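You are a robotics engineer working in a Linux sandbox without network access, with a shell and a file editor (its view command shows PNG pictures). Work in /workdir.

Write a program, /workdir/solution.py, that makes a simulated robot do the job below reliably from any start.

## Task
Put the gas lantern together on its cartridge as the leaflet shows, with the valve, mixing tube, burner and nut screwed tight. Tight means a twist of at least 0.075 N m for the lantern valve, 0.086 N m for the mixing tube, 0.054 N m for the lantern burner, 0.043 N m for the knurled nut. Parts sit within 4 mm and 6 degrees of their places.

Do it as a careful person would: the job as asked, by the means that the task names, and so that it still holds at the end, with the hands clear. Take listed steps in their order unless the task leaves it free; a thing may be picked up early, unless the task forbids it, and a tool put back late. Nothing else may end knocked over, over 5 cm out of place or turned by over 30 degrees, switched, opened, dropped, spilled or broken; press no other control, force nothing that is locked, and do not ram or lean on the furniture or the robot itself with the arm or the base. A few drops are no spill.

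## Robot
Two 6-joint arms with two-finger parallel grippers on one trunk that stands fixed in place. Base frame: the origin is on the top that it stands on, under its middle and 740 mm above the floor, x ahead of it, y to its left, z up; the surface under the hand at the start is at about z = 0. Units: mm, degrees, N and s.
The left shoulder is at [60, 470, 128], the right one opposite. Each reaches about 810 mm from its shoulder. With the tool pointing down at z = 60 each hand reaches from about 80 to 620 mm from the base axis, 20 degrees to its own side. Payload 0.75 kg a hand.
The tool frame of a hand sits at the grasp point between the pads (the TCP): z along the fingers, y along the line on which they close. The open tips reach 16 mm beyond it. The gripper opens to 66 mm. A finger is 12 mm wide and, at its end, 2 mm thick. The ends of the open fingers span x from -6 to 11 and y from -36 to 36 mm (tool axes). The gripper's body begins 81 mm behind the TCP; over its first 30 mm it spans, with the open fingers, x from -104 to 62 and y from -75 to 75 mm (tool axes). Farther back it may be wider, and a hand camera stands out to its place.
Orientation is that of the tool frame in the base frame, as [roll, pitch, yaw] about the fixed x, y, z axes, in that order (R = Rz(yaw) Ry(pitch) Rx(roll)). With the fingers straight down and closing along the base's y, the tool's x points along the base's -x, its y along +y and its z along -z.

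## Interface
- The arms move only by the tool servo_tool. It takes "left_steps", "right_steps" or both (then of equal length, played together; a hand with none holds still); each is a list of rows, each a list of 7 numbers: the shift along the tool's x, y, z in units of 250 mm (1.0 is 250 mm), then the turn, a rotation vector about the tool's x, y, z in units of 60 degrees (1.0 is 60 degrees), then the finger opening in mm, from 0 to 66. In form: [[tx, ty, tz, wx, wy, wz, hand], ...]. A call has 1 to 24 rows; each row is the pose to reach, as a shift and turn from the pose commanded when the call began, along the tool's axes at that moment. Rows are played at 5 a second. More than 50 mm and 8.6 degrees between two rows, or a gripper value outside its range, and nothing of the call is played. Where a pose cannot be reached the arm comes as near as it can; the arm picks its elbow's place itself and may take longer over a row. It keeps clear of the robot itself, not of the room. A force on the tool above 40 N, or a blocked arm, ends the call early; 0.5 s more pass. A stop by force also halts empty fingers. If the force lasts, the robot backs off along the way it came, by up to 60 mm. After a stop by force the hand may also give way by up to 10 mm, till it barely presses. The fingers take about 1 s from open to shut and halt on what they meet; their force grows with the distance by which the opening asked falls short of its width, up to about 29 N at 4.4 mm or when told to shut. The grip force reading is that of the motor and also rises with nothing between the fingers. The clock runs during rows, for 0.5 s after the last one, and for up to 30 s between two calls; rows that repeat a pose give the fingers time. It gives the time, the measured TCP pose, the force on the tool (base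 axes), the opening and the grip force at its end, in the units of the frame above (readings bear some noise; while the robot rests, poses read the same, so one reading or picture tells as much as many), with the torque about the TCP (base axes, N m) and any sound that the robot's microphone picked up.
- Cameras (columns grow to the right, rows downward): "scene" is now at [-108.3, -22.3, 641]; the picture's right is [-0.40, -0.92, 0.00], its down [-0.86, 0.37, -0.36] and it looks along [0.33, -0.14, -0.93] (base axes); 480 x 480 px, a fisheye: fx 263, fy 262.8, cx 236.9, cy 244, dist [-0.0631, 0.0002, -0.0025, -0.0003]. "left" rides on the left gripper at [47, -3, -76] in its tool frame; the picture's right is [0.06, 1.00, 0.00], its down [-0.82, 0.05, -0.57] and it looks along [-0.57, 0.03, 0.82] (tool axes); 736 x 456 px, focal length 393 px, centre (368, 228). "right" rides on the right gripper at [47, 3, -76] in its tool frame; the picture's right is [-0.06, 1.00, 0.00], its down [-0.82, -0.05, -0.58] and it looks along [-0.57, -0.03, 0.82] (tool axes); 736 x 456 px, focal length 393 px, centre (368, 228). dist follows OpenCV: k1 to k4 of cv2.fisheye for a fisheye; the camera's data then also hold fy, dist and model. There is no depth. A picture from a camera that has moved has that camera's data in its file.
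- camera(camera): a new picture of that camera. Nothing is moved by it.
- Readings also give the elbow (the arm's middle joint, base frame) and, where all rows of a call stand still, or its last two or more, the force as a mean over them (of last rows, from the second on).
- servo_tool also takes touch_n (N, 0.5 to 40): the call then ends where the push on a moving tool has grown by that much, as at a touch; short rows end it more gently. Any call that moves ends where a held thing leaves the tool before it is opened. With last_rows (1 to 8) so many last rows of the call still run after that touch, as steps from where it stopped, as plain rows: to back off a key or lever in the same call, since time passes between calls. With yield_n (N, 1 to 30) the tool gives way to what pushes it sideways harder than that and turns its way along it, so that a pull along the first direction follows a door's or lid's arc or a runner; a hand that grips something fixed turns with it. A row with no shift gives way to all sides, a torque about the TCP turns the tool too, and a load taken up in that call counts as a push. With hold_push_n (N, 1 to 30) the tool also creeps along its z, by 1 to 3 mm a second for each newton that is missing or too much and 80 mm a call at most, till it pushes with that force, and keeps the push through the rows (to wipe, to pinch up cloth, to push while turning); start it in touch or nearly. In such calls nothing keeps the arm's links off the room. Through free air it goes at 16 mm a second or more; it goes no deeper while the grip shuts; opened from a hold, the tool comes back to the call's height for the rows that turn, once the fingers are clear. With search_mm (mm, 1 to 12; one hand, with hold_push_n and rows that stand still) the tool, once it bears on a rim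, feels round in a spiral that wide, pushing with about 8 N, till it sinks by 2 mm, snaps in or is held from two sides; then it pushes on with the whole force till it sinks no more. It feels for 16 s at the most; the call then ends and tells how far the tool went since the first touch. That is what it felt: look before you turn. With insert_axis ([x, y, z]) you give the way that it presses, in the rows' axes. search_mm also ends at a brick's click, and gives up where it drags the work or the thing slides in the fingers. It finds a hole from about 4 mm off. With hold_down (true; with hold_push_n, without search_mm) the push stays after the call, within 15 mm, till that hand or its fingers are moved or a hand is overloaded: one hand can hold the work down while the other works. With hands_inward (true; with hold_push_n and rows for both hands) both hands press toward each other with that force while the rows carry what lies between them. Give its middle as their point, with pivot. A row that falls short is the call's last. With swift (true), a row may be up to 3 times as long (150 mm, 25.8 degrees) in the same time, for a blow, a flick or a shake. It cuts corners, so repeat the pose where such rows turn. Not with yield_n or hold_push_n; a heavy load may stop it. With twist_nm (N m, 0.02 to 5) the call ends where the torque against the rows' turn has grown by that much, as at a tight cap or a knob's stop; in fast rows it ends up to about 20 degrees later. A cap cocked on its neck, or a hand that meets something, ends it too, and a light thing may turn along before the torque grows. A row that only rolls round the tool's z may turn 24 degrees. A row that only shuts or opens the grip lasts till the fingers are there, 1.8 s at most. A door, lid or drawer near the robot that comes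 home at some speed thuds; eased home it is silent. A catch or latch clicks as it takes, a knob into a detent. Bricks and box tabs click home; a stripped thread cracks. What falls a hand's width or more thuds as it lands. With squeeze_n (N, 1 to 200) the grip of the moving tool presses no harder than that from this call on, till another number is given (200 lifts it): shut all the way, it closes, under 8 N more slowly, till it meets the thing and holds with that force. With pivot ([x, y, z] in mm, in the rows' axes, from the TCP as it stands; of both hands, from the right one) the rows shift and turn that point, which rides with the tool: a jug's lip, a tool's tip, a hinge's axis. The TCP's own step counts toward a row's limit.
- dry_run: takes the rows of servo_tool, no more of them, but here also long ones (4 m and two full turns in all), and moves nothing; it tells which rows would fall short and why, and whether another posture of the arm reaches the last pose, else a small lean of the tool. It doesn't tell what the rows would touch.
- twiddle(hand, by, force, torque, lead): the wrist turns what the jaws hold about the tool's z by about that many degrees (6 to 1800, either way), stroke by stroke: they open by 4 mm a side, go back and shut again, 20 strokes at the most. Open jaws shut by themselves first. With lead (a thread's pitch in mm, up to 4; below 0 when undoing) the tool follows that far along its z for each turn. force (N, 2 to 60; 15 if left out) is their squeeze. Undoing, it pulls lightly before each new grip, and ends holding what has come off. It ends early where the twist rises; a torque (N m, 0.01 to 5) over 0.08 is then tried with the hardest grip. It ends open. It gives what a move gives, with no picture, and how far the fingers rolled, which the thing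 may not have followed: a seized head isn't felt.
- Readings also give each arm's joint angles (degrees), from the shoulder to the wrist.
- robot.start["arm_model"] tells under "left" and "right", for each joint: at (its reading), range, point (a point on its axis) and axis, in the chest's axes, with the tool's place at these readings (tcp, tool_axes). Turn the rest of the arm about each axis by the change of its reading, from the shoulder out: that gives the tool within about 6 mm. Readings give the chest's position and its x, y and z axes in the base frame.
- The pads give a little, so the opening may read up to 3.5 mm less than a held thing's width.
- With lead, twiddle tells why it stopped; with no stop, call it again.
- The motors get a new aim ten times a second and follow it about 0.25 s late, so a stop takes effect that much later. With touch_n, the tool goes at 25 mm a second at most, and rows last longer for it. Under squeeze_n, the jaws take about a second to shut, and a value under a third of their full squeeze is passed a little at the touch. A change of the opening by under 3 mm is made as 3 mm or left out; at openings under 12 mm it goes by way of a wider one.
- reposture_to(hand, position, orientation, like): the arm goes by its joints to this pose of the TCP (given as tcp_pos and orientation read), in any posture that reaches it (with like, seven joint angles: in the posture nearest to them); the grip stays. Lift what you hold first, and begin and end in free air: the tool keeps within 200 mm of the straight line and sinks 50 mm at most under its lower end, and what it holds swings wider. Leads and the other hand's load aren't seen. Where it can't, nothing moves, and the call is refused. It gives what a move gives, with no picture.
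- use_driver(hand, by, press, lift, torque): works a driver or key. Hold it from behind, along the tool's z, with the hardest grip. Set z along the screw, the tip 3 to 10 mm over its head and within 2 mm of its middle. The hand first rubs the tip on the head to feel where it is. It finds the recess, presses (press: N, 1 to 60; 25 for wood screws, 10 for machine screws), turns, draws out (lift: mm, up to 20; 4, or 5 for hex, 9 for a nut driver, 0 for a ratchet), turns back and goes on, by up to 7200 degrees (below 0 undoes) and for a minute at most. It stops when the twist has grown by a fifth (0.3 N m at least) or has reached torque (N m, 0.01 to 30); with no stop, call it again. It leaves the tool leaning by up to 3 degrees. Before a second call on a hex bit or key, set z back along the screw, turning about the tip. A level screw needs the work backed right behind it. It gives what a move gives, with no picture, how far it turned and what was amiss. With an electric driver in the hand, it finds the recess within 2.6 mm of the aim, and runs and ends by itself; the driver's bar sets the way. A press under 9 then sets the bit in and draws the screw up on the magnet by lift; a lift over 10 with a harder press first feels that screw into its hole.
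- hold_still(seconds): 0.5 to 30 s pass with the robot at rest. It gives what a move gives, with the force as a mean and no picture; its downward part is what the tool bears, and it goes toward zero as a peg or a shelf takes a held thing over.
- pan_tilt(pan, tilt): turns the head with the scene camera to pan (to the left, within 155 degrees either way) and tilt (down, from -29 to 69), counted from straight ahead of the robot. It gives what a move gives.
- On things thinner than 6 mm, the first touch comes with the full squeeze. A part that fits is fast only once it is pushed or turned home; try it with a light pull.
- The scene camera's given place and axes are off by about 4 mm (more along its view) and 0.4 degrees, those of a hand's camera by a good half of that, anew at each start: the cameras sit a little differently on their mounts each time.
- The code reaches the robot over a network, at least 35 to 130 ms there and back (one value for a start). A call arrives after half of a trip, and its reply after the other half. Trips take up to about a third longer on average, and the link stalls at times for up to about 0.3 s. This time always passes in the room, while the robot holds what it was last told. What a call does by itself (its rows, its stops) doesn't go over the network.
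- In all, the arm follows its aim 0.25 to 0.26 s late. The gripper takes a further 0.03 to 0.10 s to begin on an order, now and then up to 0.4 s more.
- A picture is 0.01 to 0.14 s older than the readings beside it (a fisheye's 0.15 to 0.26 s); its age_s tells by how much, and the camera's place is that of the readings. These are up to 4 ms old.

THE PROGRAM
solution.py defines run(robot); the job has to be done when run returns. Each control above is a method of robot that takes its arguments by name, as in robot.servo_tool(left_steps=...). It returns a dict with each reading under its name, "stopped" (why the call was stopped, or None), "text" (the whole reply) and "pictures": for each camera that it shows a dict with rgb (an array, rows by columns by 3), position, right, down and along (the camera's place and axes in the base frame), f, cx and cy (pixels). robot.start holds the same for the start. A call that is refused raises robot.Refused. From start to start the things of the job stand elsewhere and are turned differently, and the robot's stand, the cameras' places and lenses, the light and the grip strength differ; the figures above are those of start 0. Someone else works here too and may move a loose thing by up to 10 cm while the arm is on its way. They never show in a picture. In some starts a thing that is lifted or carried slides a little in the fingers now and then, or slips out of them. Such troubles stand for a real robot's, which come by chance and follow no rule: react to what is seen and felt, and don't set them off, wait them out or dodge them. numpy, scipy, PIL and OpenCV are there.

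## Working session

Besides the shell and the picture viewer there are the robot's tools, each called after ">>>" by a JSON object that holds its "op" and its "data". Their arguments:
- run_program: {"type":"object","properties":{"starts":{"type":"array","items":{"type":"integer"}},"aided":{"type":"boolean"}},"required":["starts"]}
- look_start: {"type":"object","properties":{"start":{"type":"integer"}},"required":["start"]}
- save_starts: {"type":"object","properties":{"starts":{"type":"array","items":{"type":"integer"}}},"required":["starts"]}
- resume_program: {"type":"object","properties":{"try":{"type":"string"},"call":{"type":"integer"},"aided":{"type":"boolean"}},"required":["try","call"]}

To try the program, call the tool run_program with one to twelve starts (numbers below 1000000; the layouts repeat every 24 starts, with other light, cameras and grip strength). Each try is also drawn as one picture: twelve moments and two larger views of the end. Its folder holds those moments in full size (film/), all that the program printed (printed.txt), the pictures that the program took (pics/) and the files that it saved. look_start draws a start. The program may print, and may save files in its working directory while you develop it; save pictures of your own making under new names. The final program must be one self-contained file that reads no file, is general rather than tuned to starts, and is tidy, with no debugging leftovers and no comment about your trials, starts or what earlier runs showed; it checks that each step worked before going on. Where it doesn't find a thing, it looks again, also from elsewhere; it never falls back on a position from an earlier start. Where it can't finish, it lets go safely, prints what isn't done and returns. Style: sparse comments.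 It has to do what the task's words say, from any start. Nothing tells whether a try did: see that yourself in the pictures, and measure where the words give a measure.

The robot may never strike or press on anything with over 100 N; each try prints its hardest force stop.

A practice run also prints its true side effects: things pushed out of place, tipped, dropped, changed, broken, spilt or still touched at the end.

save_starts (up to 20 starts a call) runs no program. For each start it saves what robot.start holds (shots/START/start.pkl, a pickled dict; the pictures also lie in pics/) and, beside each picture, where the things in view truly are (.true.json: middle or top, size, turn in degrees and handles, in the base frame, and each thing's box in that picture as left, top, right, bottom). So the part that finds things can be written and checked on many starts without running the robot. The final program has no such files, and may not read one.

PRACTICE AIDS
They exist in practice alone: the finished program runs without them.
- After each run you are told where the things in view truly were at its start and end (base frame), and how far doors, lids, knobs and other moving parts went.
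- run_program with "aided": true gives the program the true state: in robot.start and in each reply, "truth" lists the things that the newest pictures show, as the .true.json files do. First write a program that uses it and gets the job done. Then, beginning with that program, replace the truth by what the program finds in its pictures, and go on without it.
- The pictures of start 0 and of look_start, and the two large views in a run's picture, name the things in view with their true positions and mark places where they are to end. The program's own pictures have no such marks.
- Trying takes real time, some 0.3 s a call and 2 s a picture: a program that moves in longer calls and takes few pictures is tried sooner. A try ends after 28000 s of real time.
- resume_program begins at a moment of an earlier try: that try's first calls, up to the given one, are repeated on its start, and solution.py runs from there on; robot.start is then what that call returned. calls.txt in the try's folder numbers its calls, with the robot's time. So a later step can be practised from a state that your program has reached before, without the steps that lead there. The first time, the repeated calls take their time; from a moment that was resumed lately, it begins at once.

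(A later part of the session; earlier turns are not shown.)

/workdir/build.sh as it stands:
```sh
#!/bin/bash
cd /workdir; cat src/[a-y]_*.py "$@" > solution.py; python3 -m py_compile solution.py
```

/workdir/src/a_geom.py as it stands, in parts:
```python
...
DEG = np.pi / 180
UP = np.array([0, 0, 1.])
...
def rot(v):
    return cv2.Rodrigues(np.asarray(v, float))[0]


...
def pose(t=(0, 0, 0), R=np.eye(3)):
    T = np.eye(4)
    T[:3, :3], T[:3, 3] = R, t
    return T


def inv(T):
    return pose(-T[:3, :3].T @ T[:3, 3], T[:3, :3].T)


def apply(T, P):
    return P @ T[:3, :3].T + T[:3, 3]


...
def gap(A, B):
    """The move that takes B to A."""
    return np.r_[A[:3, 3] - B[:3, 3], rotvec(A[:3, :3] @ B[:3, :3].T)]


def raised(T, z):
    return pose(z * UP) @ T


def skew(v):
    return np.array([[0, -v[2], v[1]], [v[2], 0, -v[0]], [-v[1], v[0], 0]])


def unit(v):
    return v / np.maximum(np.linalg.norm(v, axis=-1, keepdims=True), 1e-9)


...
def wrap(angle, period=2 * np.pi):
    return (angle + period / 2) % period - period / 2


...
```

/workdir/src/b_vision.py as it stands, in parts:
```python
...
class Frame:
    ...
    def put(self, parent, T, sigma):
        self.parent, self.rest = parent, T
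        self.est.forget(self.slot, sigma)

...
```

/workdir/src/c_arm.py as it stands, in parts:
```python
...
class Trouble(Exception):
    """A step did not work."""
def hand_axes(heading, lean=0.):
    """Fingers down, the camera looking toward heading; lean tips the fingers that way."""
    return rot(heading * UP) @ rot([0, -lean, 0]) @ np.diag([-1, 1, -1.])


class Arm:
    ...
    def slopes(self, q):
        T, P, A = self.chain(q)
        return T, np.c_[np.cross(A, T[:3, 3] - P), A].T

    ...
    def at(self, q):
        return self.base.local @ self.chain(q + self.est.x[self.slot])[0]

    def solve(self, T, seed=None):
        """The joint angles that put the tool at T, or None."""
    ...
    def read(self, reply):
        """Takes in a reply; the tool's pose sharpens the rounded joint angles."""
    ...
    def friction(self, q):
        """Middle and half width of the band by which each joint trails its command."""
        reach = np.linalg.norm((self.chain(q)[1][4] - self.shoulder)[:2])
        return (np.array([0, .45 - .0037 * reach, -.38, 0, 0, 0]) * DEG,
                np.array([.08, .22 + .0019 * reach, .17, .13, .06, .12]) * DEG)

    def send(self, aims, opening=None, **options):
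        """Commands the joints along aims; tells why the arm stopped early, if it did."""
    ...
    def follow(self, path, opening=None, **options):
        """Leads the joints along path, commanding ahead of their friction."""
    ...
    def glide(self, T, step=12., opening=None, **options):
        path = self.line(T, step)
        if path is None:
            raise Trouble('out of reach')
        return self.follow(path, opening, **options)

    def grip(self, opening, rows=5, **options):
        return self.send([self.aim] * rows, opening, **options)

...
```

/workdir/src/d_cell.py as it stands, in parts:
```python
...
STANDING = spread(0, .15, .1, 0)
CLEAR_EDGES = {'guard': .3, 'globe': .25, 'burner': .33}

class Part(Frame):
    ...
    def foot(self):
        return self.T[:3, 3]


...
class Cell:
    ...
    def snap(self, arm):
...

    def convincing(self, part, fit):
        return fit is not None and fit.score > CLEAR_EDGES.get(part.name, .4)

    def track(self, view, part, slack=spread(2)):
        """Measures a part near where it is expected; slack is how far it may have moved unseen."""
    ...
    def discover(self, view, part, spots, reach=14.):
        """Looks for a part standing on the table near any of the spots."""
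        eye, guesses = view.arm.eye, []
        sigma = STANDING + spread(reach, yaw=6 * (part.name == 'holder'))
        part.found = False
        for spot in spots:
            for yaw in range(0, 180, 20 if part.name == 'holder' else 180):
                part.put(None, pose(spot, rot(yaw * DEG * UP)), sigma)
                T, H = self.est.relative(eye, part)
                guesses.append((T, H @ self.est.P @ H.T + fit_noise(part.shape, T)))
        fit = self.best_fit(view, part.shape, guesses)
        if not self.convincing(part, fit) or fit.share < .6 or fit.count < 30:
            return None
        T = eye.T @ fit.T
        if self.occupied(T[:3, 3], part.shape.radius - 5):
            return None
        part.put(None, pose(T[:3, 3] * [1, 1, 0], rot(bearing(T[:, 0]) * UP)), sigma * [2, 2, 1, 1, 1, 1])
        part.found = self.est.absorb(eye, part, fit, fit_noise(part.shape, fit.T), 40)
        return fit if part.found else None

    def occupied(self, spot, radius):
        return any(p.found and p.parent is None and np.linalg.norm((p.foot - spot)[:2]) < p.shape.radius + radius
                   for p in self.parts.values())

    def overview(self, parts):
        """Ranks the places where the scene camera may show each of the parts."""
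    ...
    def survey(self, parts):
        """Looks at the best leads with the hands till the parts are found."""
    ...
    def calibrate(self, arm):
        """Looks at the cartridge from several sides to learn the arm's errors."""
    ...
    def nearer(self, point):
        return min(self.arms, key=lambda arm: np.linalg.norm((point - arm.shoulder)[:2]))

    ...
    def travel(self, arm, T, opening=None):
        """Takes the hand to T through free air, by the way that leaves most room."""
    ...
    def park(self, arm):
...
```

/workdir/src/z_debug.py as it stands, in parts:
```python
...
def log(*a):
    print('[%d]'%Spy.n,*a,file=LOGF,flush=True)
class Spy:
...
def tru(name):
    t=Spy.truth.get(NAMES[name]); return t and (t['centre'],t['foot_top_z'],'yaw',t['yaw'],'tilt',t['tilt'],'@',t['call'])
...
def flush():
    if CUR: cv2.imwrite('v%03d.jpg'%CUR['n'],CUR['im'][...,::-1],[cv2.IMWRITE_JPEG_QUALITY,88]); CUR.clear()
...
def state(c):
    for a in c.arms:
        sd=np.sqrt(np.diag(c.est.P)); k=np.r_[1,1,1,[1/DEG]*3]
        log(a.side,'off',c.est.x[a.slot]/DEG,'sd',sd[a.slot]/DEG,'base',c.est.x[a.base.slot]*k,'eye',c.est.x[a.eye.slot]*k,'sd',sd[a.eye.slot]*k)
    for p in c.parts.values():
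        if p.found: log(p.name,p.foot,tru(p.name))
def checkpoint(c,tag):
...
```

```bash
cd /workdir && cat runs/011_start10/log.txt | cut -c1-230; echo; grep -v '\->' runs/011_start0/log.txt | cut -c1-230 | head -150
```

```text
[3] leaflet [-104.   71.    0.] cpu 8.527102501
[5]    fit cartridge score 0.76 n 473 share 1.00 d 306 (0.2s)
[5]       -> cartridge True surprise 0.7 moved [ 0.02 -0.09  3.04] [-1.76 -0.44  0.05]
[7]    fit cartridge score 0.70 n 460 share 0.90 d 304 (0.1s)
[7]       -> cartridge True surprise 4.1 moved [-4.52 -5.37  1.1 ] [1.01 0.84 5.17]
[9]    fit cartridge score 0.70 n 537 share 1.00 d 295 (0.1s)
[9]       -> cartridge True surprise 1.9 moved [ 0.55  1.42 -0.62] [0.04 0.06 0.18]
[11]    fit cartridge score 0.72 n 506 share 1.00 d 302 (0.1s)
[11]       -> cartridge True surprise 0.3 moved [-0.05 -0.13  0.1 ] [-0.   -0.   -0.01]
[11] left off [-0.02  0.36 -0.37 -0.18  1.75 -5.53] sd [0.59 0.21 0.23 0.17 0.22 0.4 ] base [ 0.29 -0.06  0.02  0.    0.14  0.  ] eye [-2.17  1.   -1.43  0.13 -0.16  0.04] sd [0.14 0.16 0.12 0.07 0.07 0.08]
[11] right off [0. 0. 0. 0. 0. 0.] sd [0.6 0.6 0.6 1.5 2.5 3. ] base [0. 0. 0. 0. 0. 0.] eye [0. 0. 0. 0. 0. 0.] sd [2.   2.   2.5  0.25 0.25 0.25]
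[11] cartridge [ 126.51 -100.98   -0.  ] ([121.0, -100.0, 48.0], [0.0, 95.0], 'yaw', 90.0, 'tilt', 0, '@', 11)
[14]    fit cartridge score 0.74 n 490 share 1.00 d 298 (0.1s)
[14]       -> cartridge True surprise 1.6 moved [ 10.02 -11.77  -1.22] [-1.96 -0.5  -0.18]
[16]    fit cartridge score 0.74 n 479 share 1.00 d 302 (0.1s)
[16]       -> cartridge True surprise 0.5 moved [ 0.15 -0.96  0.14] [0.06 0.14 1.06]
[18]    fit cartridge score 0.76 n 445 share 0.93 d 305 (0.1s)
[18]       -> cartridge True surprise 0.7 moved [ 0.01 -0.43  0.13] [-0.12  0.04  0.04]
[20]    fit cartridge score 0.71 n 536 share 1.00 d 294 (0.1s)
[20]       -> cartridge True surprise 0.2 moved [ 0.08 -0.1  -0.12] [-0.01 -0.03  0.06]
[20] left off [-0.31  0.33 -0.34 -0.21  1.75 -5.54] sd [0.49 0.2  0.23 0.17 0.21 0.39] base [ 2.64  0.43 -0.03 -0.01  0.15  0.  ] eye [-2.16  1.   -1.43  0.13 -0.16  0.04] sd [0.14 0.16 0.12 0.07 0.07 0.08]
[20] right off [ 0.12 -0.03  0.16  0.68 -2.02  1.  ] sd [0.54 0.2  0.26 0.18 0.25 0.31] base [-2.59 -0.49 -0.2   0.02  0.05  0.  ] eye [-0.57 -0.99  1.76  0.2   0.05  0.04] sd [0.13 0.15 0.12 0.06 0.06 0.08]
[20] cartridge [ 131.8  -100.02    0.01] ([121.0, -100.0, 48.0], [0.0, 95.0], 'yaw', 90.0, 'tilt', 0, '@', 20)
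[22]    fit nut score 0.83 n 92 share 1.00 d 221 (0.1s)
[22]       -> nut True surprise 0.0 moved [0.01 0.01 0.09] [ 0.01 -0.    0.  ]
[22]    fit hood score 0.28 n 290 share 1.00 d 287 (0.1s)
[22]    fit valve score 0.23 n 246 share 1.00 d 216 (0.1s)
[22]    fit seat score 0.26 n 574 share 1.00 d 277 (0.1s)
[22]    fit holder score 0.36 n 145 share 1.00 d 295 (1.2s)
[22]    fit tube score 0.28 n 189 share 1.00 d 218 (0.1s)
[22]    fit shield score 0.64 n 215 share 0.88 d 237 (0.1s)
[22]       -> shield True surprise 0.0 moved [ 0.02 -0.03 -0.11] [ 0.   -0.01 -0.01]
[22]    fit globe score 0.11 n 374 share 0.76 d 212 (0.1s)
[22]    fit guard score 0.16 n 753 share 0.96 d 218 (0.1s)
[22]    fit burner score 0.24 n 231 share 1.00 d 220 (0.1s)
[22]    fit mantle score 0.33 n 136 share 1.00 d 218 (0.1s)
[25]    fit shield score 0.68 n 153 share 0.85 d 321 (0.1s)
[25]       -> shield True surprise 0.0 moved [ 0.18 -0.13  0.14] [-0.02 -0.   -0.01]
[25]    fit nut score 0.81 n 46 share 1.00 d 372 (0.0s)
[25]       -> nut True surprise 0.5 moved [0.19 0.32 0.32] [-0.01 -0.03  0.05]
[25]    fit hood score 0.77 n 367 share 1.00 d 223 (0.1s)
[25]       -> hood True surprise 0.0 moved [-0.01  0.01 -0.03] [-0.01  0.02 -0.  ]
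[25]    fit holder score 0.39 n 130 share 1.00 d 337 (0.1s)
[25]    fit tube score 0.19 n 193 share 1.00 d 220 (0.1s)
[25]    fit globe score 0.11 n 369 share 1.00 d 261 (0.0s)
[25]    fit burner score 0.15 n 240 share 1.00 d 214 (0.1s)
[25]    fit mantle score 0.29 n 81 share 1.00 d 380 (0.0s)
[25]    fit valve score 0.24 n 144 share 1.00 d 321 (0.0s)
[28]    fit seat score 0.75 n 798 share 1.00 d 216 (0.2s)
[28]       -> seat True surprise 0.1 moved [0.02 0.01 0.09] [-0.03 -0.05 -0.01]
[28]    fit holder score 0.53 n 158 share 1.00 d 273 (0.8s)
[28]       -> holder True surprise 0.0 moved [-0.08 -0.01 -0.07] [0.01 0.01 0.05]
[28]    fit tube score 0.28 n 199 share 1.00 d 213 (0.1s)
[28]    fit guard score 0.18 n 622 share 1.00 d 261 (0.0s)
[28]    fit burner score 0.28 n 256 share 1.00 d 203 (0.0s)
[28]    fit mantle score 0.39 n 37 share 0.38 d 286 (0.0s)
[28]    fit valve score 0.77 n 126 share 0.66 d 246 (0.1s)
[28]       -> valve True surprise 0.0 moved [-0.   -0.04 -0.04] [-0.01  0.02 -0.  ]
[30]    fit valve score 0.76 n 91 share 0.64 d 328 (0.1s)
[30]       -> valve True surprise 2.1 moved [0.56 1.21 0.47] [ 0.07 -0.05  0.04]
[30]    fit tube score 0.70 n 163 share 1.00 d 252 (0.1s)
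[30]       -> tube True surprise 0.1 moved [-0.01  0.06  0.07] [-0.01  0.01  0.  ]
[30]    fit globe score 0.24 n 161 share 0.57 d 326 (0.0s)
[30]    fit burner score 0.68 n 179 share 1.00 d 268 (0.1s)
[30]       -> burner True surprise 0.1 moved [ 0.05 -0.08 -0.08] [-0.   -0.02  0.  ]
[30]    fit mantle score 0.30 n 105 share 1.00 d 277 (0.0s)
[33]    fit hood score 0.76 n 182 share 0.79 d 369 (0.1s)
[33]       -> hood True surprise 4.1 moved [ 0.91 -0.43  1.09] [-0.07 -0.13 -0.02]
[33]    fit globe score 0.44 n 333 share 1.00 d 293 (0.1s)
[33]       -> globe True surprise 1.7 moved [-0.09 -0.31  0.31] [-0.   -0.03  0.03]
[33]    fit guard score 0.58 n 351 share 0.76 d 350 (0.1s)
[33]       -> guard True surprise 0.2 moved [ 0.04 -0.21  0.07] [ 0.02 -0.    0.  ]
[33]    fit mantle score 0.22 n 102 share 1.00 d 291 (0.0s)
[36]    fit holder score 0.23 n 115 share 1.00 d 371 (0.1s)
[36]    fit seat score 0.74 n 527 share 1.00 d 300 (0.0s)
[36]       -> seat True surprise 0.3 moved [-0.08  0.2   0.01] [0.01 0.02 0.04]
[36]    fit mantle score 0.68 n 125 share 1.00 d 234 (0.0s)
[36]       -> mantle True surprise 0.4 moved [-0.13 -0.06 -0.12] [ 0. -0. -0.]
[36] survey True cpu 17.272951778
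[36] left off [-0.36  0.22 -0.26 -0.11  1.7  -5.58] sd [0.33 0.13 0.16 0.07 0.16 0.11] base [ 2.4   0.35 -0.87 -0.    0.16  0.  ] eye [-2.22  1.05 -1.4   0.16 -0.14  0.05] sd [0.11 0.13 0.1  0.05 0.06 0.06]
[36] right off [ 0.08  0.01  0.11  0.84 -1.95  0.93] sd [0.33 0.12 0.17 0.05 0.17 0.11] base [-2.27 -0.42 -0.43  0.02 -0.02  0.  ] eye [-0.58 -1.    1.84  0.2   0.04  0.02] sd [0.09 0.11 0.09 0.04 0.04 0.06]
[36] cartridge [ 131.33 -100.     -0.07] ([121.0, -100.0, 48.0], [0.0, 95.0], 'yaw', 90.0, 'tilt', 0, '@', 36)
[36] valve [ 225.65 -245.85    0.01] ([232.0, -250.0, 22.0], [0.0, 44.0], 'yaw', 66.0, 'tilt', 0, '@', 36)
[36] holder [ 399.05 -365.23   -0.  ] ([27.0, -228.0, 6.0], [0.0, 12.0], 'yaw', 78.0, 'tilt', 0, '@', 36)
[36] seat [ 292.81 -353.74    0.02] ([290.0, -355.0, 8.0], [0.0, 15.0], 'yaw', 128.0, 'tilt', 0, '@', 36)
[36] tube [  24.01 -286.51    0.01] ([21.0, -286.0, 28.0], [0.0, 55.0], 'yaw', 104.0, 'tilt', 0, '@', 36)
[36] burner [ -30.46 -267.98   -0.  ] ([-33.0, -268.0, 47.0], [0.0, 94.0], 'yaw', 114.0, 'tilt', 0, '@', 36)
[36] mantle [ 194.65 -415.31   -0.02] ([191.0, -416.0, 15.0], [0.0, 30.0], 'yaw', 66.0, 'tilt', 0, '@', 36)
[36] guard [ 62.87 115.05   0.01] ([63.0, 116.0, 36.0], [0.0, 72.0], 'yaw', 81.0, 'tilt', 0, '@', 36)
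[36] globe [ -5.77 228.08   0.03] ([-5.0, 229.0, 50.0], [0.0, 100.0], 'yaw', 97.0, 'tilt', 0, '@', 36)
[36] shield [217.63  22.88   0.04] ([217.0, 22.0, 7.0], [0.0, 14.0], 'yaw', 86.0, 'tilt', 0, '@', 36)
[36] hood [224.45 191.29  -0.  ] ([225.0, 190.0, 13.0], [0.0, 25.0], 'yaw', 122.0, 'tilt', 0, '@', 36)
[36] nut [322.97  -8.32   0.01] ([322.0, -10.0, 10.0], [0.0, 20.0], 'yaw', 52.0, 'tilt', 0, '@', 36)
[36] CHECKPOINT survey

[3] leaflet [ 341. -364.    0.] cpu 8.313258901
[5]    fit cartridge score 0.75 n 480 share 1.00 d 305 (0.2s)
[7]    fit cartridge score 0.73 n 466 share 0.97 d 306 (0.1s)
[9]    fit cartridge score 0.76 n 441 share 0.93 d 305 (0.1s)
[11]    fit cartridge score 0.70 n 536 share 1.00 d 294 (0.1s)
[11] left off [ 0.06 -0.06 -0.31 -1.68 -0.84  1.4 ] sd [0.59 0.18 0.2  0.16 0.23 0.3 ] base [-0.64  0.03 -0.08 -0.03  0.27  0.  ] eye [ 1.38  0.98 -1.82 -0.07 -0.22 -0.29] sd [0.13 0.15 0.12 0.06 0.06 0.08]
[11] right off [0. 0. 0. 0. 0. 0.] sd [0.6 0.6 0.6 1.5 2.5 3. ] base [0. 0. 0. 0. 0. 0.] eye [0. 0. 0. 0. 0. 0.] sd [2.   2.   2.5  0.25 0.25 0.25]
[11] cartridge [178.16   2.18   0.  ] ([178.0, 0.0, 48.0], [0.0, 95.0], 'yaw', -90.0, 'tilt', 0, '@', 11)
[14]    fit cartridge score 0.78 n 481 share 1.00 d 301 (0.1s)
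[16]    fit cartridge score 0.79 n 469 share 0.98 d 304 (0.1s)
[18]    fit cartridge score 0.75 n 452 share 0.96 d 308 (0.1s)
[20]    fit cartridge score 0.72 n 536 share 1.00 d 294 (0.1s)
[20] left off [ 0.3  -0.08 -0.28 -1.68 -0.88  1.39] sd [0.5  0.18 0.2  0.16 0.22 0.3 ] base [-3.63  0.05 -0.12 -0.03  0.25  0.  ] eye [ 1.38  0.98 -1.81 -0.08 -0.22 -0.29] sd [0.13 0.15 0.12 0.06 0.06 0.08]
[20] right off [-0.27 -0.45  0.12  1.31 -0.37  3.14] sd [0.5  0.17 0.2  0.16 0.22 0.29] base [ 3.21 -0.02 -0.06  0.03  0.22  0.  ] eye [ 0.31  0.47  3.16 -0.28  0.09  0.04] sd [0.13 0.15 0.12 0.06 0.06 0.08]
[20] cartridge [173.25   1.6    0.  ] ([178.0, 0.0, 48.0], [0.0, 95.0], 'yaw', -90.0, 'tilt', 0, '@', 20)
[23]    fit nut score 0.22 n 88 share 1.00 d 232 (0.1s)
[23]    fit hood score 0.14 n 337 share 0.93 d 230 (0.0s)
[23]    fit valve score 0.23 n 211 share 1.00 d 232 (0.1s)
[23]    fit tube score 0.30 n 189 share 0.94 d 210 (0.1s)
[23]    fit holder score 0.20 n 197 share 1.00 d 237 (0.3s)
[23]    fit mantle score 0.19 n 139 share 1.00 d 214 (0.0s)
[23]    fit shield score 0.20 n 100 share 0.43 d 250 (0.0s)
[23]    fit burner score 0.22 n 242 share 1.00 d 210 (0.1s)
[23]    fit guard score 0.12 n 638 share 0.81 d 205 (0.1s)
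[26]    fit hood score 0.75 n 369 share 1.00 d 224 (0.1s)
[26]    fit nut score 0.46 n 51 share 1.00 d 346 (0.0s)
[26]    fit valve score 0.39 n 144 share 1.00 d 326 (0.1s)
[26]    fit holder score 0.49 n 121 share 1.00 d 346 (0.4s)
[26]    fit mantle score 0.48 n 82 share 1.00 d 359 (0.0s)
[26]    fit seat score 0.40 n 437 share 1.00 d 339 (0.1s)
[26]    fit shield score 0.39 n 184 share 1.00 d 315 (0.0s)
[26]    fit burner score 0.38 n 150 share 1.00 d 302 (0.1s)
[26]    fit tube score 0.38 n 125 share 1.00 d 302 (0.1s)
[26]    fit globe score 0.40 n 336 share 1.00 d 281 (0.0s)
[26]    fit guard score 0.55 n 507 share 1.00 d 316 (0.1s)
[29]    fit valve score 0.76 n 212 share 1.00 d 245 (0.1s)
[29]    fit holder score 0.31 n 185 share 0.94 d 246 (0.6s)
[29]    fit seat score 0.76 n 514 share 0.75 d 250 (0.0s)
[29]    fit shield score 0.27 n 172 share 1.00 d 339 (0.0s)
[29]    fit tube score 0.29 n 107 share 1.00 d 345 (0.1s)
[29]    fit globe score 0.23 n 280 share 1.00 d 328 (0.1s)
[29]    fit guard score 0.14 n 680 share 1.00 d 248 (0.1s)
[31]    fit cartridge score 0.65 n 295 share 0.71 d 354 (0.1s)
[31]    fit valve score 0.76 n 180 share 0.79 d 223 (0.0s)
[31]    fit holder score 0.77 n 183 share 1.00 d 224 (0.7s)
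[31]    fit shield score 0.23 n 201 share 0.89 d 257 (0.0s)
[31]    fit tube score 0.78 n 133 share 1.00 d 282 (0.1s)
[31]    fit globe score 0.16 n 342 share 1.00 d 276 (0.0s)
[31]    fit guard score 0.21 n 538 share 1.00 d 298 (0.1s)
[34]    fit cartridge score 0.71 n 483 share 0.96 d 300 (0.1s)
[34]    fit nut score 0.30 n 69 share 1.00 d 268 (0.0s)
[34]    fit shield score 0.79 n 264 share 1.00 d 216 (0.0s)
[34]    fit guard score 0.16 n 793 share 1.00 d 215 (0.1s)
[36]    fit burner score 0.28 n 155 share 1.00 d 321 (0.1s)
[36]    fit mantle score 0.37 n 79 share 1.00 d 358 (0.0s)
[36]    fit shield score 0.70 n 151 share 0.95 d 371 (0.0s)
[36]    fit nut score 0.45 n 39 share 0.74 d 357 (0.0s)
[36]    fit globe score 0.53 n 330 share 1.00 d 295 (0.1s)
[36]    fit guard score 0.20 n 516 share 1.00 d 316 (0.1s)
[38]    fit guard score 0.15 n 622 share 1.00 d 261 (0.1s)
[43]    fit guard score 0.22 n 582 share 1.00 d 283 (0.1s)
[47]    fit guard score 0.23 n 583 share 1.00 d 283 (0.1s)
[51]    fit guard score 0.26 n 506 share 0.86 d 278 (0.1s)
[54]    fit shield score 0.69 n 155 share 0.75 d 279 (0.1s)
[54]    fit guard score 0.19 n 538 share 1.00 d 305 (0.1s)
[57]    fit valve score 0.72 n 145 share 1.00 d 320 (0.1s)
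[57]    fit seat score 0.76 n 548 share 1.00 d 305 (0.0s)
[57]    fit guard score 0.19 n 585 share 1.00 d 281 (0.1s)
[59]    fit holder score 0.75 n 144 share 0.94 d 286 (0.1s)
[59]    fit guard score 0.14 n 612 share 1.00 d 269 (0.1s)
[62]    fit shield score 0.80 n 215 share 1.00 d 266 (0.1s)
[62]    fit guard score 0.11 n 600 share 1.00 d 272 (0.0s)
[64]    fit guard score 0.15 n 586 share 1.00 d 277 (0.1s)
[66]    fit mantle score 0.40 n 103 share 0.92 d 261 (0.1s)
[66]    fit guard score 0.12 n 516 share 0.86 d 272 (0.1s)
[69]    fit guard score 0.11 n 426 share 0.73 d 281 (0.1s)
[71]    fit valve score 0.75 n 128 share 0.93 d 334 (0.1s)
[71]    fit holder score 0.77 n 127 share 1.00 d 343 (0.0s)
[71]    fit guard score 0.14 n 515 share 1.00 d 313 (0.1s)
[75]    fit guard score 0.14 n 615 share 1.00 d 262 (0.1s)
[79]    fit tube score 0.76 n 126 share 1.00 d 306 (0.1s)
[79]    fit guard score 0.10 n 614 share 1.00 d 266 (0.0s)
[82]    fit guard score 0.10 n 589 share 1.00 d 275 (0.1s)
[84]    fit guard score 0.11 n 434 share 0.74 d 280 (0.1s)
[86]    fit burner score 0.26 n 142 share 1.00 d 330 (0.1s)
[86]    fit globe score 0.53 n 323 share 1.00 d 297 (0.0s)
[86]    fit hood score 0.79 n 257 share 0.83 d 270 (0.0s)
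[86]    fit nut score 0.41 n 32 share 0.70 d 374 (0.0s)
[86]    fit guard score 0.11 n 588 share 1.00 d 280 (0.0s)
[90]    fit guard score 0.30 n 597 share 0.92 d 256 (0.1s)
[90] survey True cpu 23.657700991
[90] left off [ 0.26 -0.02 -0.53 -1.64 -0.66  1.57] sd [0.48 0.12 0.12 0.04 0.11 0.07] base [-3.74  0.04 -1.17 -0.06  0.32  0.  ] eye [ 1.39  0.9  -1.75 -0.13 -0.24 -0.31] sd [0.07 0.08 0.07 0.03 0.04 0.04]
[90] right off [-0.31 -0.45  0.14  1.32 -0.39  3.16] sd [0.48 0.11 0.13 0.05 0.13 0.08] base [ 3.13 -0.01 -0.02  0.02  0.33  0.  ] eye [ 0.3   0.5   3.23 -0.25  0.07  0.03] sd [0.07 0.08 0.06 0.03 0.03 0.04]
[90] cartridge [173.52   1.47  -0.02] ([178.0, 0.0, 48.0], [0.0, 95.0], 'yaw', -90.0, 'tilt', 0, '@', 90)
[90] valve [104.95 202.61   0.  ] ([93.0, 201.0, 22.0], [0.0, 44.0], 'yaw', -87.0, 'tilt', 0, '@', 90)
[90] holder [171.46 205.2    0.03] ([169.0, 204.0, 6.0], [0.0, 12.0], 'yaw', -77.0, 'tilt', 0, '@', 90)
[90] seat [  3.88 225.44   0.01] ([1.0, 225.0, 8.0], [0.0, 15.0], 'yaw', -90.0, 'tilt', 0, '@', 90)
[90] tube [239.49 126.18  -0.02] ([236.0, 124.0, 28.0], [0.0, 55.0], 'yaw', -83.0, 'tilt', 0, '@', 90)
[90] burner [ 269.42 -237.69    0.01] ([356.0, 257.0, 47.0], [0.0, 94.0], 'yaw', -89.0, 'tilt', 0, '@', 90)
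[90] mantle [ 345.93 -208.52   -0.  ] ([272.0, 276.0, 15.0], [0.0, 30.0], 'yaw', -87.0, 'tilt', 0, '@', 90)
[90] guard [-126.3   138.54    0.  ] ([267.0, -214.0, 36.0], [0.0, 72.0], 'yaw', -82.0, 'tilt', 0, '@', 90)
[90] globe [ 269.4  -315.42    0.03] ([265.0, -318.0, 50.0], [0.0, 100.0], 'yaw', -88.0, 'tilt', 0, '@', 90)
[90] shield [ 128.76 -132.41   -0.03] ([125.0, -134.0, 7.0], [0.0, 14.0], 'yaw', -90.0, 'tilt', 0, '@', 90)
[90] hood [ 154.51 -312.54    0.01] ([150.0, -314.0, 13.0], [0.0, 25.0], 'yaw', -77.0, 'tilt', 0, '@', 90)
[90] nut [ 283.57 -172.05    0.01] ([13.0, -180.0, 10.0], [0.0, 20.0], 'yaw', -110.0, 'tilt', 0, '@', 90)
[90] CHECKPOINT survey
```

```bash
cd /workdir && python3 - <<'E'
p='src/d_cell.py'; s=open(p).read()
s=s.replace("CLEAR_EDGES = {'guard': .3, 'globe': .25, 'burner': .33}","FAINT = {'guard': .1, 'globe': .19}")
s=s.replace("""    def convincing(self, part, fit):
        return fit is not None and fit.score > CLEAR_EDGES.get(part.name, .4)
""","""    def convincing(self, part, fit, least=.33):
        return fit is not None and fit.score > least + 1.2 / np.sqrt(fit.count) - FAINT.get(part.name, 0)
""")
s=s.replace("""        if not self.convincing(part, fit) or fit.share < .6 or fit.count < 30:
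            return None
        T = eye.T @ fit.T
        if self.occupied(T[:3, 3], part.shape.radius - 5):
""","""        if not self.convincing(part, fit, .47) or fit.share < .6 or fit.count < 30:
            return None
        T = eye.T @ fit.T
        sight = np.linspace(T[:3, 3] + 10 * UP, eye.T[:3, 3], 30)
        if self.occupied(T[:3, 3], part.shape.radius - 5) or self.room(sight, []) < 0:
""")
open(p,'w').write(s)

p='src/c_arm.py'; s=open(p).read()
i=s.index("    def grip(self, opening")
s=s[:i]+'''    def settle(self, T, point=(0, 0, 0), aside=.3, above=1., tries=8):
        """Brings a point of the tool to where T has it; the wrist, with its finer steps, does the last bit."""
        point, lead = np.array(point, float), self.friction(self.q)[1][3:5]
        for _ in range(tries):
            now, J = self.slopes(self.q + self.est.x[self.slot])
            lever, now = now[:3, :3] @ point, self.at(self.q)
            miss = apply(T, point) - apply(now, point)
            if abs(miss[2]) > above or np.linalg.norm(miss[:2]) > 3.5:
                self.follow([self.solve(raised(T, 5), self.q), self.solve(T, self.q)])
                continue
            if np.linalg.norm(miss[:2]) < aside:
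                break
            J = (J[:3] - skew(lever) @ J[3:])[:, 3:5]
            wanted = self.q[3:5] + np.linalg.lstsq(np.vstack([J[:2], 12 * np.eye(2)]), np.r_[miss[:2], 0, 0], rcond=None)[0]
            side = np.where(J[2] > 0, -1, 1)
            back, forth = self.aim.copy(), self.aim.copy()
            back[3:5], forth[3:5] = wanted - side * .6 * DEG, wanted + side * lead
            self.send([back, back, forth, forth])
            lead = lead + .7 * side * (wanted - self.q[3:5])
        return apply(T, point) - apply(self.at(self.q), point)

    def relaxed(self):
        """The command under which the arm stays where it is and presses on nothing."""
        return self.q + self.friction(self.q)[0]

    def grip(self, opening, rows=5, **options):
        return self.send([self.aim] * rows, opening, **options)

    def body(self, opening=None):
        """Points that outline the fingers and the hand, in the tool frame."""
        half = (self.opening if opening is None else opening) / 2
        fingers = [(x, s * (half + y), z) for s in (1, -1) for z, xs, y in
                   ((16, (-2, 8), 2), (-2, (-9, 12), 10), (-21, (-16, 0, 17), 19), (-45, (-24, -7, 10, 28), 26),
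                    (-65, (-24, -7, 10, 28), 34)) for x in xs]
        rail = [(x, y, -81) for x in range(-36, 37, 18) for y in np.linspace(-75, 75, 9)]
        spine = [(x, y, -81) for x in (-104, -87, -70, -53, 62) for y in (-34, -17, 0, 17, 34)]
        upper = [(x, y, z) for x, y in ((-36, 75), (36, 75), (0, 75), (-104, 34), (-104, 0), (62, 34), (62, 0))
                 for y in {y, -y} for z in (-115, -150)]
        return np.array(fingers + rail + spine + upper + [(47, y, -68) for y in (-18, 0, 18)] + [(0, 0, -200)], float)
'''
open(p,'w').write(s)
E
cat > src/e_job.py <<'E'


# ---------------------------------------------------------------- handling

class Grip:
    """Where a part is taken: at height z, side from its axis, the finger tips deep beyond that point."""

    def __init__(self, z, deep, width, opening, side=0., squeeze=200, leans=(0,)):
        self.z, self.deep, self.width, self.opening = z, deep, width, opening
        self.side, self.squeeze, self.leans = side, squeeze, leans

    def tool(self, foot, heading, lean):
        R = hand_axes(heading, lean)
        return pose(foot + self.z * UP + R @ [0, self.side, self.deep - 16], R)


GRIPS = {
    'valve': Grip(38, 6, 15.6, 32),
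    'jet': Grip(14, 4, 11.3, 26),
    'seat': Grip(11, 2, 2, 16, side=40.9),
    'tube': Grip(14, 6, 27.5, 44),
    'burner': Grip(11, 5, 23.8, 42),
    'mantle': Grip(16, 6, 28, 44, squeeze=4, leans=(0, 15, 30, 45, 60)),
    'guard': Grip(69, 10, 2.6, 22, side=36.3, leans=(0, 15, 30, 45)),
    'globe': Grip(88, 7, 59.8, 66, squeeze=12, leans=(0, 30, 45, 55, 65)),
    'shield': Grip(9.5, 4, 22.2, 40, leans=(0, 15, 30, 45)),
    'hood': Grip(19, 4, 36, 52, leans=(0, 15, 30, 45)),
    'nut': Grip(8, 5, 25.8, 42),
}


class Job(Cell):
    def clearance(self, arm, T, opening, *ignored):
        hull, obstacles = arm.body(opening), self.obstacles(*ignored)
        return min(self.room(apply(raised(T, z), hull), obstacles) for z in (0, 25, 60))

    def headings(self, arm, part, foot, lean, lifts, among=None):
        """Rates the headings with which the arm can hold a part at foot and lift it; the best comes first."""
        grip, radial, rated = GRIPS[part.name], arm.radial(foot), []
        for heading in radial + np.arange(-165, 166, 15) * DEG if among is None else among:
            T = grip.tool(foot, heading, lean)
            ends = [arm.solve(raised(T, z)) for z in lifts]
            if all(q is not None for q in ends):
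                room = self.clearance(arm, T, grip.opening, part)
                strain = abs(wrap(heading - radial)) + 2 * max(abs(q[3]) for q in ends)
                rated.append((min(room, 22) - 3 * strain, room, heading))
        return sorted(rated, reverse=True)

    def take(self, arm, part, heading, lean):
        """Closes the fingers on a part that stands about, and lifts it."""
        grip = GRIPS[part.name]
        high = max(part.shape.height - grip.z + grip.deep + 8, 20)
        self.travel(arm, raised(grip.tool(part.foot, heading, lean), high + 45), grip.opening)
        if not self.track(self.snap(arm), part):
            raise Trouble('the %s is not where it was' % part.name)
        arm.glide(raised(grip.tool(part.foot, heading, lean), high))
        if not self.track(self.snap(arm), part):
            raise Trouble('the %s is not where it was' % part.name)
        T = grip.tool(part.foot, heading, lean)
        arm.settle(raised(T, high), aside=1, above=3)
        arm.glide(T, 5)
        log('settled', arm.settle(T, aside=.35))
        arm.send([arm.relaxed()])
        arm.grip(0, 7, squeeze_n=grip.squeeze)
        log('width', arm.width, 'at', gap(arm.at(arm.q), T))
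        held = inv(arm.tool.T) @ part.T
        held[1, 3] = -grip.side
        part.put(arm.tool, held, np.array([.8, .5, .8, 1.5 * DEG, 1.5 * DEG, 1.5 * DEG]))
        arm.held = part
        arm.glide(raised(arm.at(arm.q), 40))
        self.track(self.snap(arm), part)
        log('held', part.local[:3, 3], part.local[:3, 2] / DEG, 'width', arm.width)

    def holding(self, arm, foot, heading):
        """The tool pose that has the held part upright at foot."""
        local = arm.held.local
        up = local[:3, 2]
        side = unit(np.array([0, 1., 0]) - up[1] * up)
        R = rot(heading * UP) @ np.array([np.cross(side, up), side, up])
        return pose(foot - R @ local[:3, 3], R)

    def axis(self, z):
        return apply(self.cartridge.T, z * UP)
E
cat > dev/x2.py <<'E'
def show(c,arm,tag=''):
    r=arm.reply; s=arm.side
    f=arm.held.foot-c.axis(0) if arm.held else arm.at(arm.q)[:3,3]-c.axis(0)
    log(tag,'foot',f,'lag',(arm.aim-arm.q)/DEG,'q6 %.1f'%(arm.q[5]/DEG),'F',r[s+'_ft_force'],'M',r[s+'_wrist_torque'],'w',arm.width)
def run(robot):
    robot=Spy(robot); c=Job(robot)
    try:
        for a in c.arms: c.park(a)
        todo=[p for p in c.parts.values() if p.name!='jet']
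        c.overview(todo)
        for a in c.arms: c.calibrate(a)
        log('survey',c.survey(todo),'cpu',time.process_time()); state(c)
        checkpoint(c,'survey')
        part=c.parts['valve']; arm=c.nearer(part.foot)
        h=c.headings(arm,part,part.foot,0,(0,70)); log(np.array(h[:3]))
        c.take(arm,part,h[0][2],0)
        hd=arm.radial(c.axis(0))
        c.travel(arm,c.holding(arm,c.axis(125),hd))
        v=c.snap(arm); c.track(v,part); c.track(v,c.cartridge)
        arm.glide(c.holding(arm,c.axis(98),hd))
        v=c.snap(arm); c.track(v,part); c.track(v,c.cartridge)
        show(c,arm); log(arm.settle(c.holding(arm,c.axis(98),hd),part.local[:3,3])); show(c,arm)
        checkpoint(c,'over')
        for k in range(10):
            a=arm.aim.copy(); a[1]+=.3*DEG; arm.send([a,a]); show(c,arm,'down')
        v=c.snap(arm); c.track(v,part); c.track(v,c.cartridge); log(tru('valve'))
        checkpoint(c,'on')
        out=robot.twiddle(hand=arm.side,by=360,force=20,torque=.12,lead=1.5); arm.read(out); show(c,arm,'tw')
        log(out['text'])
        robot.camera(camera=arm.side); log(tru('valve'),tru('cartridge'))
        for k in range(3):
            out=robot.twiddle(hand=arm.side,by=720,force=20,torque=.12,lead=1.5); arm.read(out); show(c,arm,'tw')
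            robot.camera(camera=arm.side); log(tru('valve'),tru('cartridge'))
    finally: flush()
E
./build.sh src/z_debug.py dev/x2.py
```

```text
(no output)
```

>>> {"op": "run_program", "data": {"starts": [0,21], "aided": true}}

```text
start 0: the program ran to its end; ended at 552 s after 145 calls; force stops 0; side effects: none; picture: runs/012_start0/film.png
truly, at the start (base frame, mm): globe seat middle [1.0, 225.0, 8.0], turned -90.0 degrees; mesh mantle middle [272.0, 276.0, 15.0], turned -87.0 degrees; wire guard middle [267.0, -214.0, 36.0], turned -82.0 degrees; glass globe middle [265.0, -318.0, 50.0], turned -88.0 degrees; heat shield middle [125.0, -134.0, 7.0], turned -90.0 degrees; lantern hood middle [150.0, -314.0, 13.0], turned -77.0 degrees; lantern valve middle [93.0, 201.0, 22.0], turned -87.0 degrees; mixing tube middle [265.0, 188.0, 28.0], turned -87.0 degrees; lantern burner middle [356.0, 257.0, 47.0], turned -89.0 degrees; knurled nut middle [13.0, -180.0, 10.0], turned -110.0 degrees; gas cartridge middle [178.0, 0.0, 48.0], turned -90.0 degrees; lantern leaflet middle [433.0, -369.0, 133.0], turned -89.0 degrees; jet holder middle [169.0, 204.0, 6.0], turned -77.0 degrees
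truly, at the end (base frame, mm): globe seat middle [1.0, 225.0, 8.0], turned -90.0 degrees; mesh mantle middle [272.0, 276.0, 15.0], turned -87.0 degrees; wire guard middle [267.0, -214.0, 36.0], turned -82.0 degrees; glass globe middle [265.0, -318.0, 50.0], turned -88.0 degrees; heat shield middle [125.0, -134.0, 7.0], turned -90.0 degrees; lantern hood middle [150.0, -314.0, 13.0], turned -77.0 degrees; lantern valve middle [161.0, 18.0, 108.0], turned -143.0 degrees; mixing tube middle [265.0, 188.0, 28.0], turned -87.0 degrees; lantern burner middle [356.0, 257.0, 47.0], turned -89.0 degrees; knurled nut middle [13.0, -180.0, 10.0], turned -110.0 degrees; gas cartridge middle [171.0, 3.0, 48.0], turned -157.0 degrees; jet holder middle [169.0, 204.0, 6.0], turned -77.0 degrees; lantern leaflet middle [433.0, -369.0, 133.0], turned -89.0 degrees

start 21: the program ran to its end; ended at 301 s after 85 calls; force stops 0; side effects: none; picture: runs/012_start21/film.png
truly, at the start (base frame, mm): globe seat middle [80.0, 293.0, 8.0], turned -64.0 degrees; mesh mantle middle [295.0, 290.0, 15.0], turned -59.0 degrees; wire guard middle [263.0, -171.0, 36.0], turned -87.0 degrees; glass globe middle [281.0, -306.0, 50.0], turned -86.0 degrees; heat shield middle [175.0, -139.0, 7.0], turned -90.0 degrees; lantern hood middle [55.0, -270.0, 13.0], turned -95.0 degrees; lantern valve middle [55.0, 177.0, 22.0], turned -71.0 degrees; mixing tube middle [281.0, 71.0, 28.0], turned -99.0 degrees; lantern burner middle [383.0, 183.0, 47.0], turned -107.0 degrees; knurled nut middle [149.0, -241.0, 10.0], turned -85.0 degrees; lantern leaflet middle [447.0, -197.0, 133.0], turned -84.0 degrees; gas cartridge middle [178.0, 0.0, 48.0], turned -90.0 degrees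; jet holder middle [128.0, 188.0, 6.0], turned -99.0 degrees
truly, at the end (base frame, mm): globe seat middle [80.0, 293.0, 8.0], turned -64.0 degrees; mesh mantle middle [295.0, 290.0, 15.0], turned -59.0 degrees; wire guard middle [263.0, -171.0, 36.0], turned -87.0 degrees; glass globe middle [281.0, -306.0, 50.0], turned -86.0 degrees; heat shield middle [175.0, -139.0, 7.0], turned -90.0 degrees; lantern hood middle [55.0, -270.0, 13.0], turned -95.0 degrees; lantern valve middle [167.0, -4.0, 110.0], turned -8.0 degrees; mixing tube middle [281.0, 71.0, 28.0], turned -99.0 degrees; knurled nut middle [149.0, -241.0, 10.0], turned -85.0 degrees; gas cartridge middle [167.0, -3.0, 48.0], turned 171.0 degrees; jet holder middle [128.0, 188.0, 6.0], turned -99.0 degrees; lantern leaflet middle [447.0, -197.0, 133.0], turned -84.0 degrees
```

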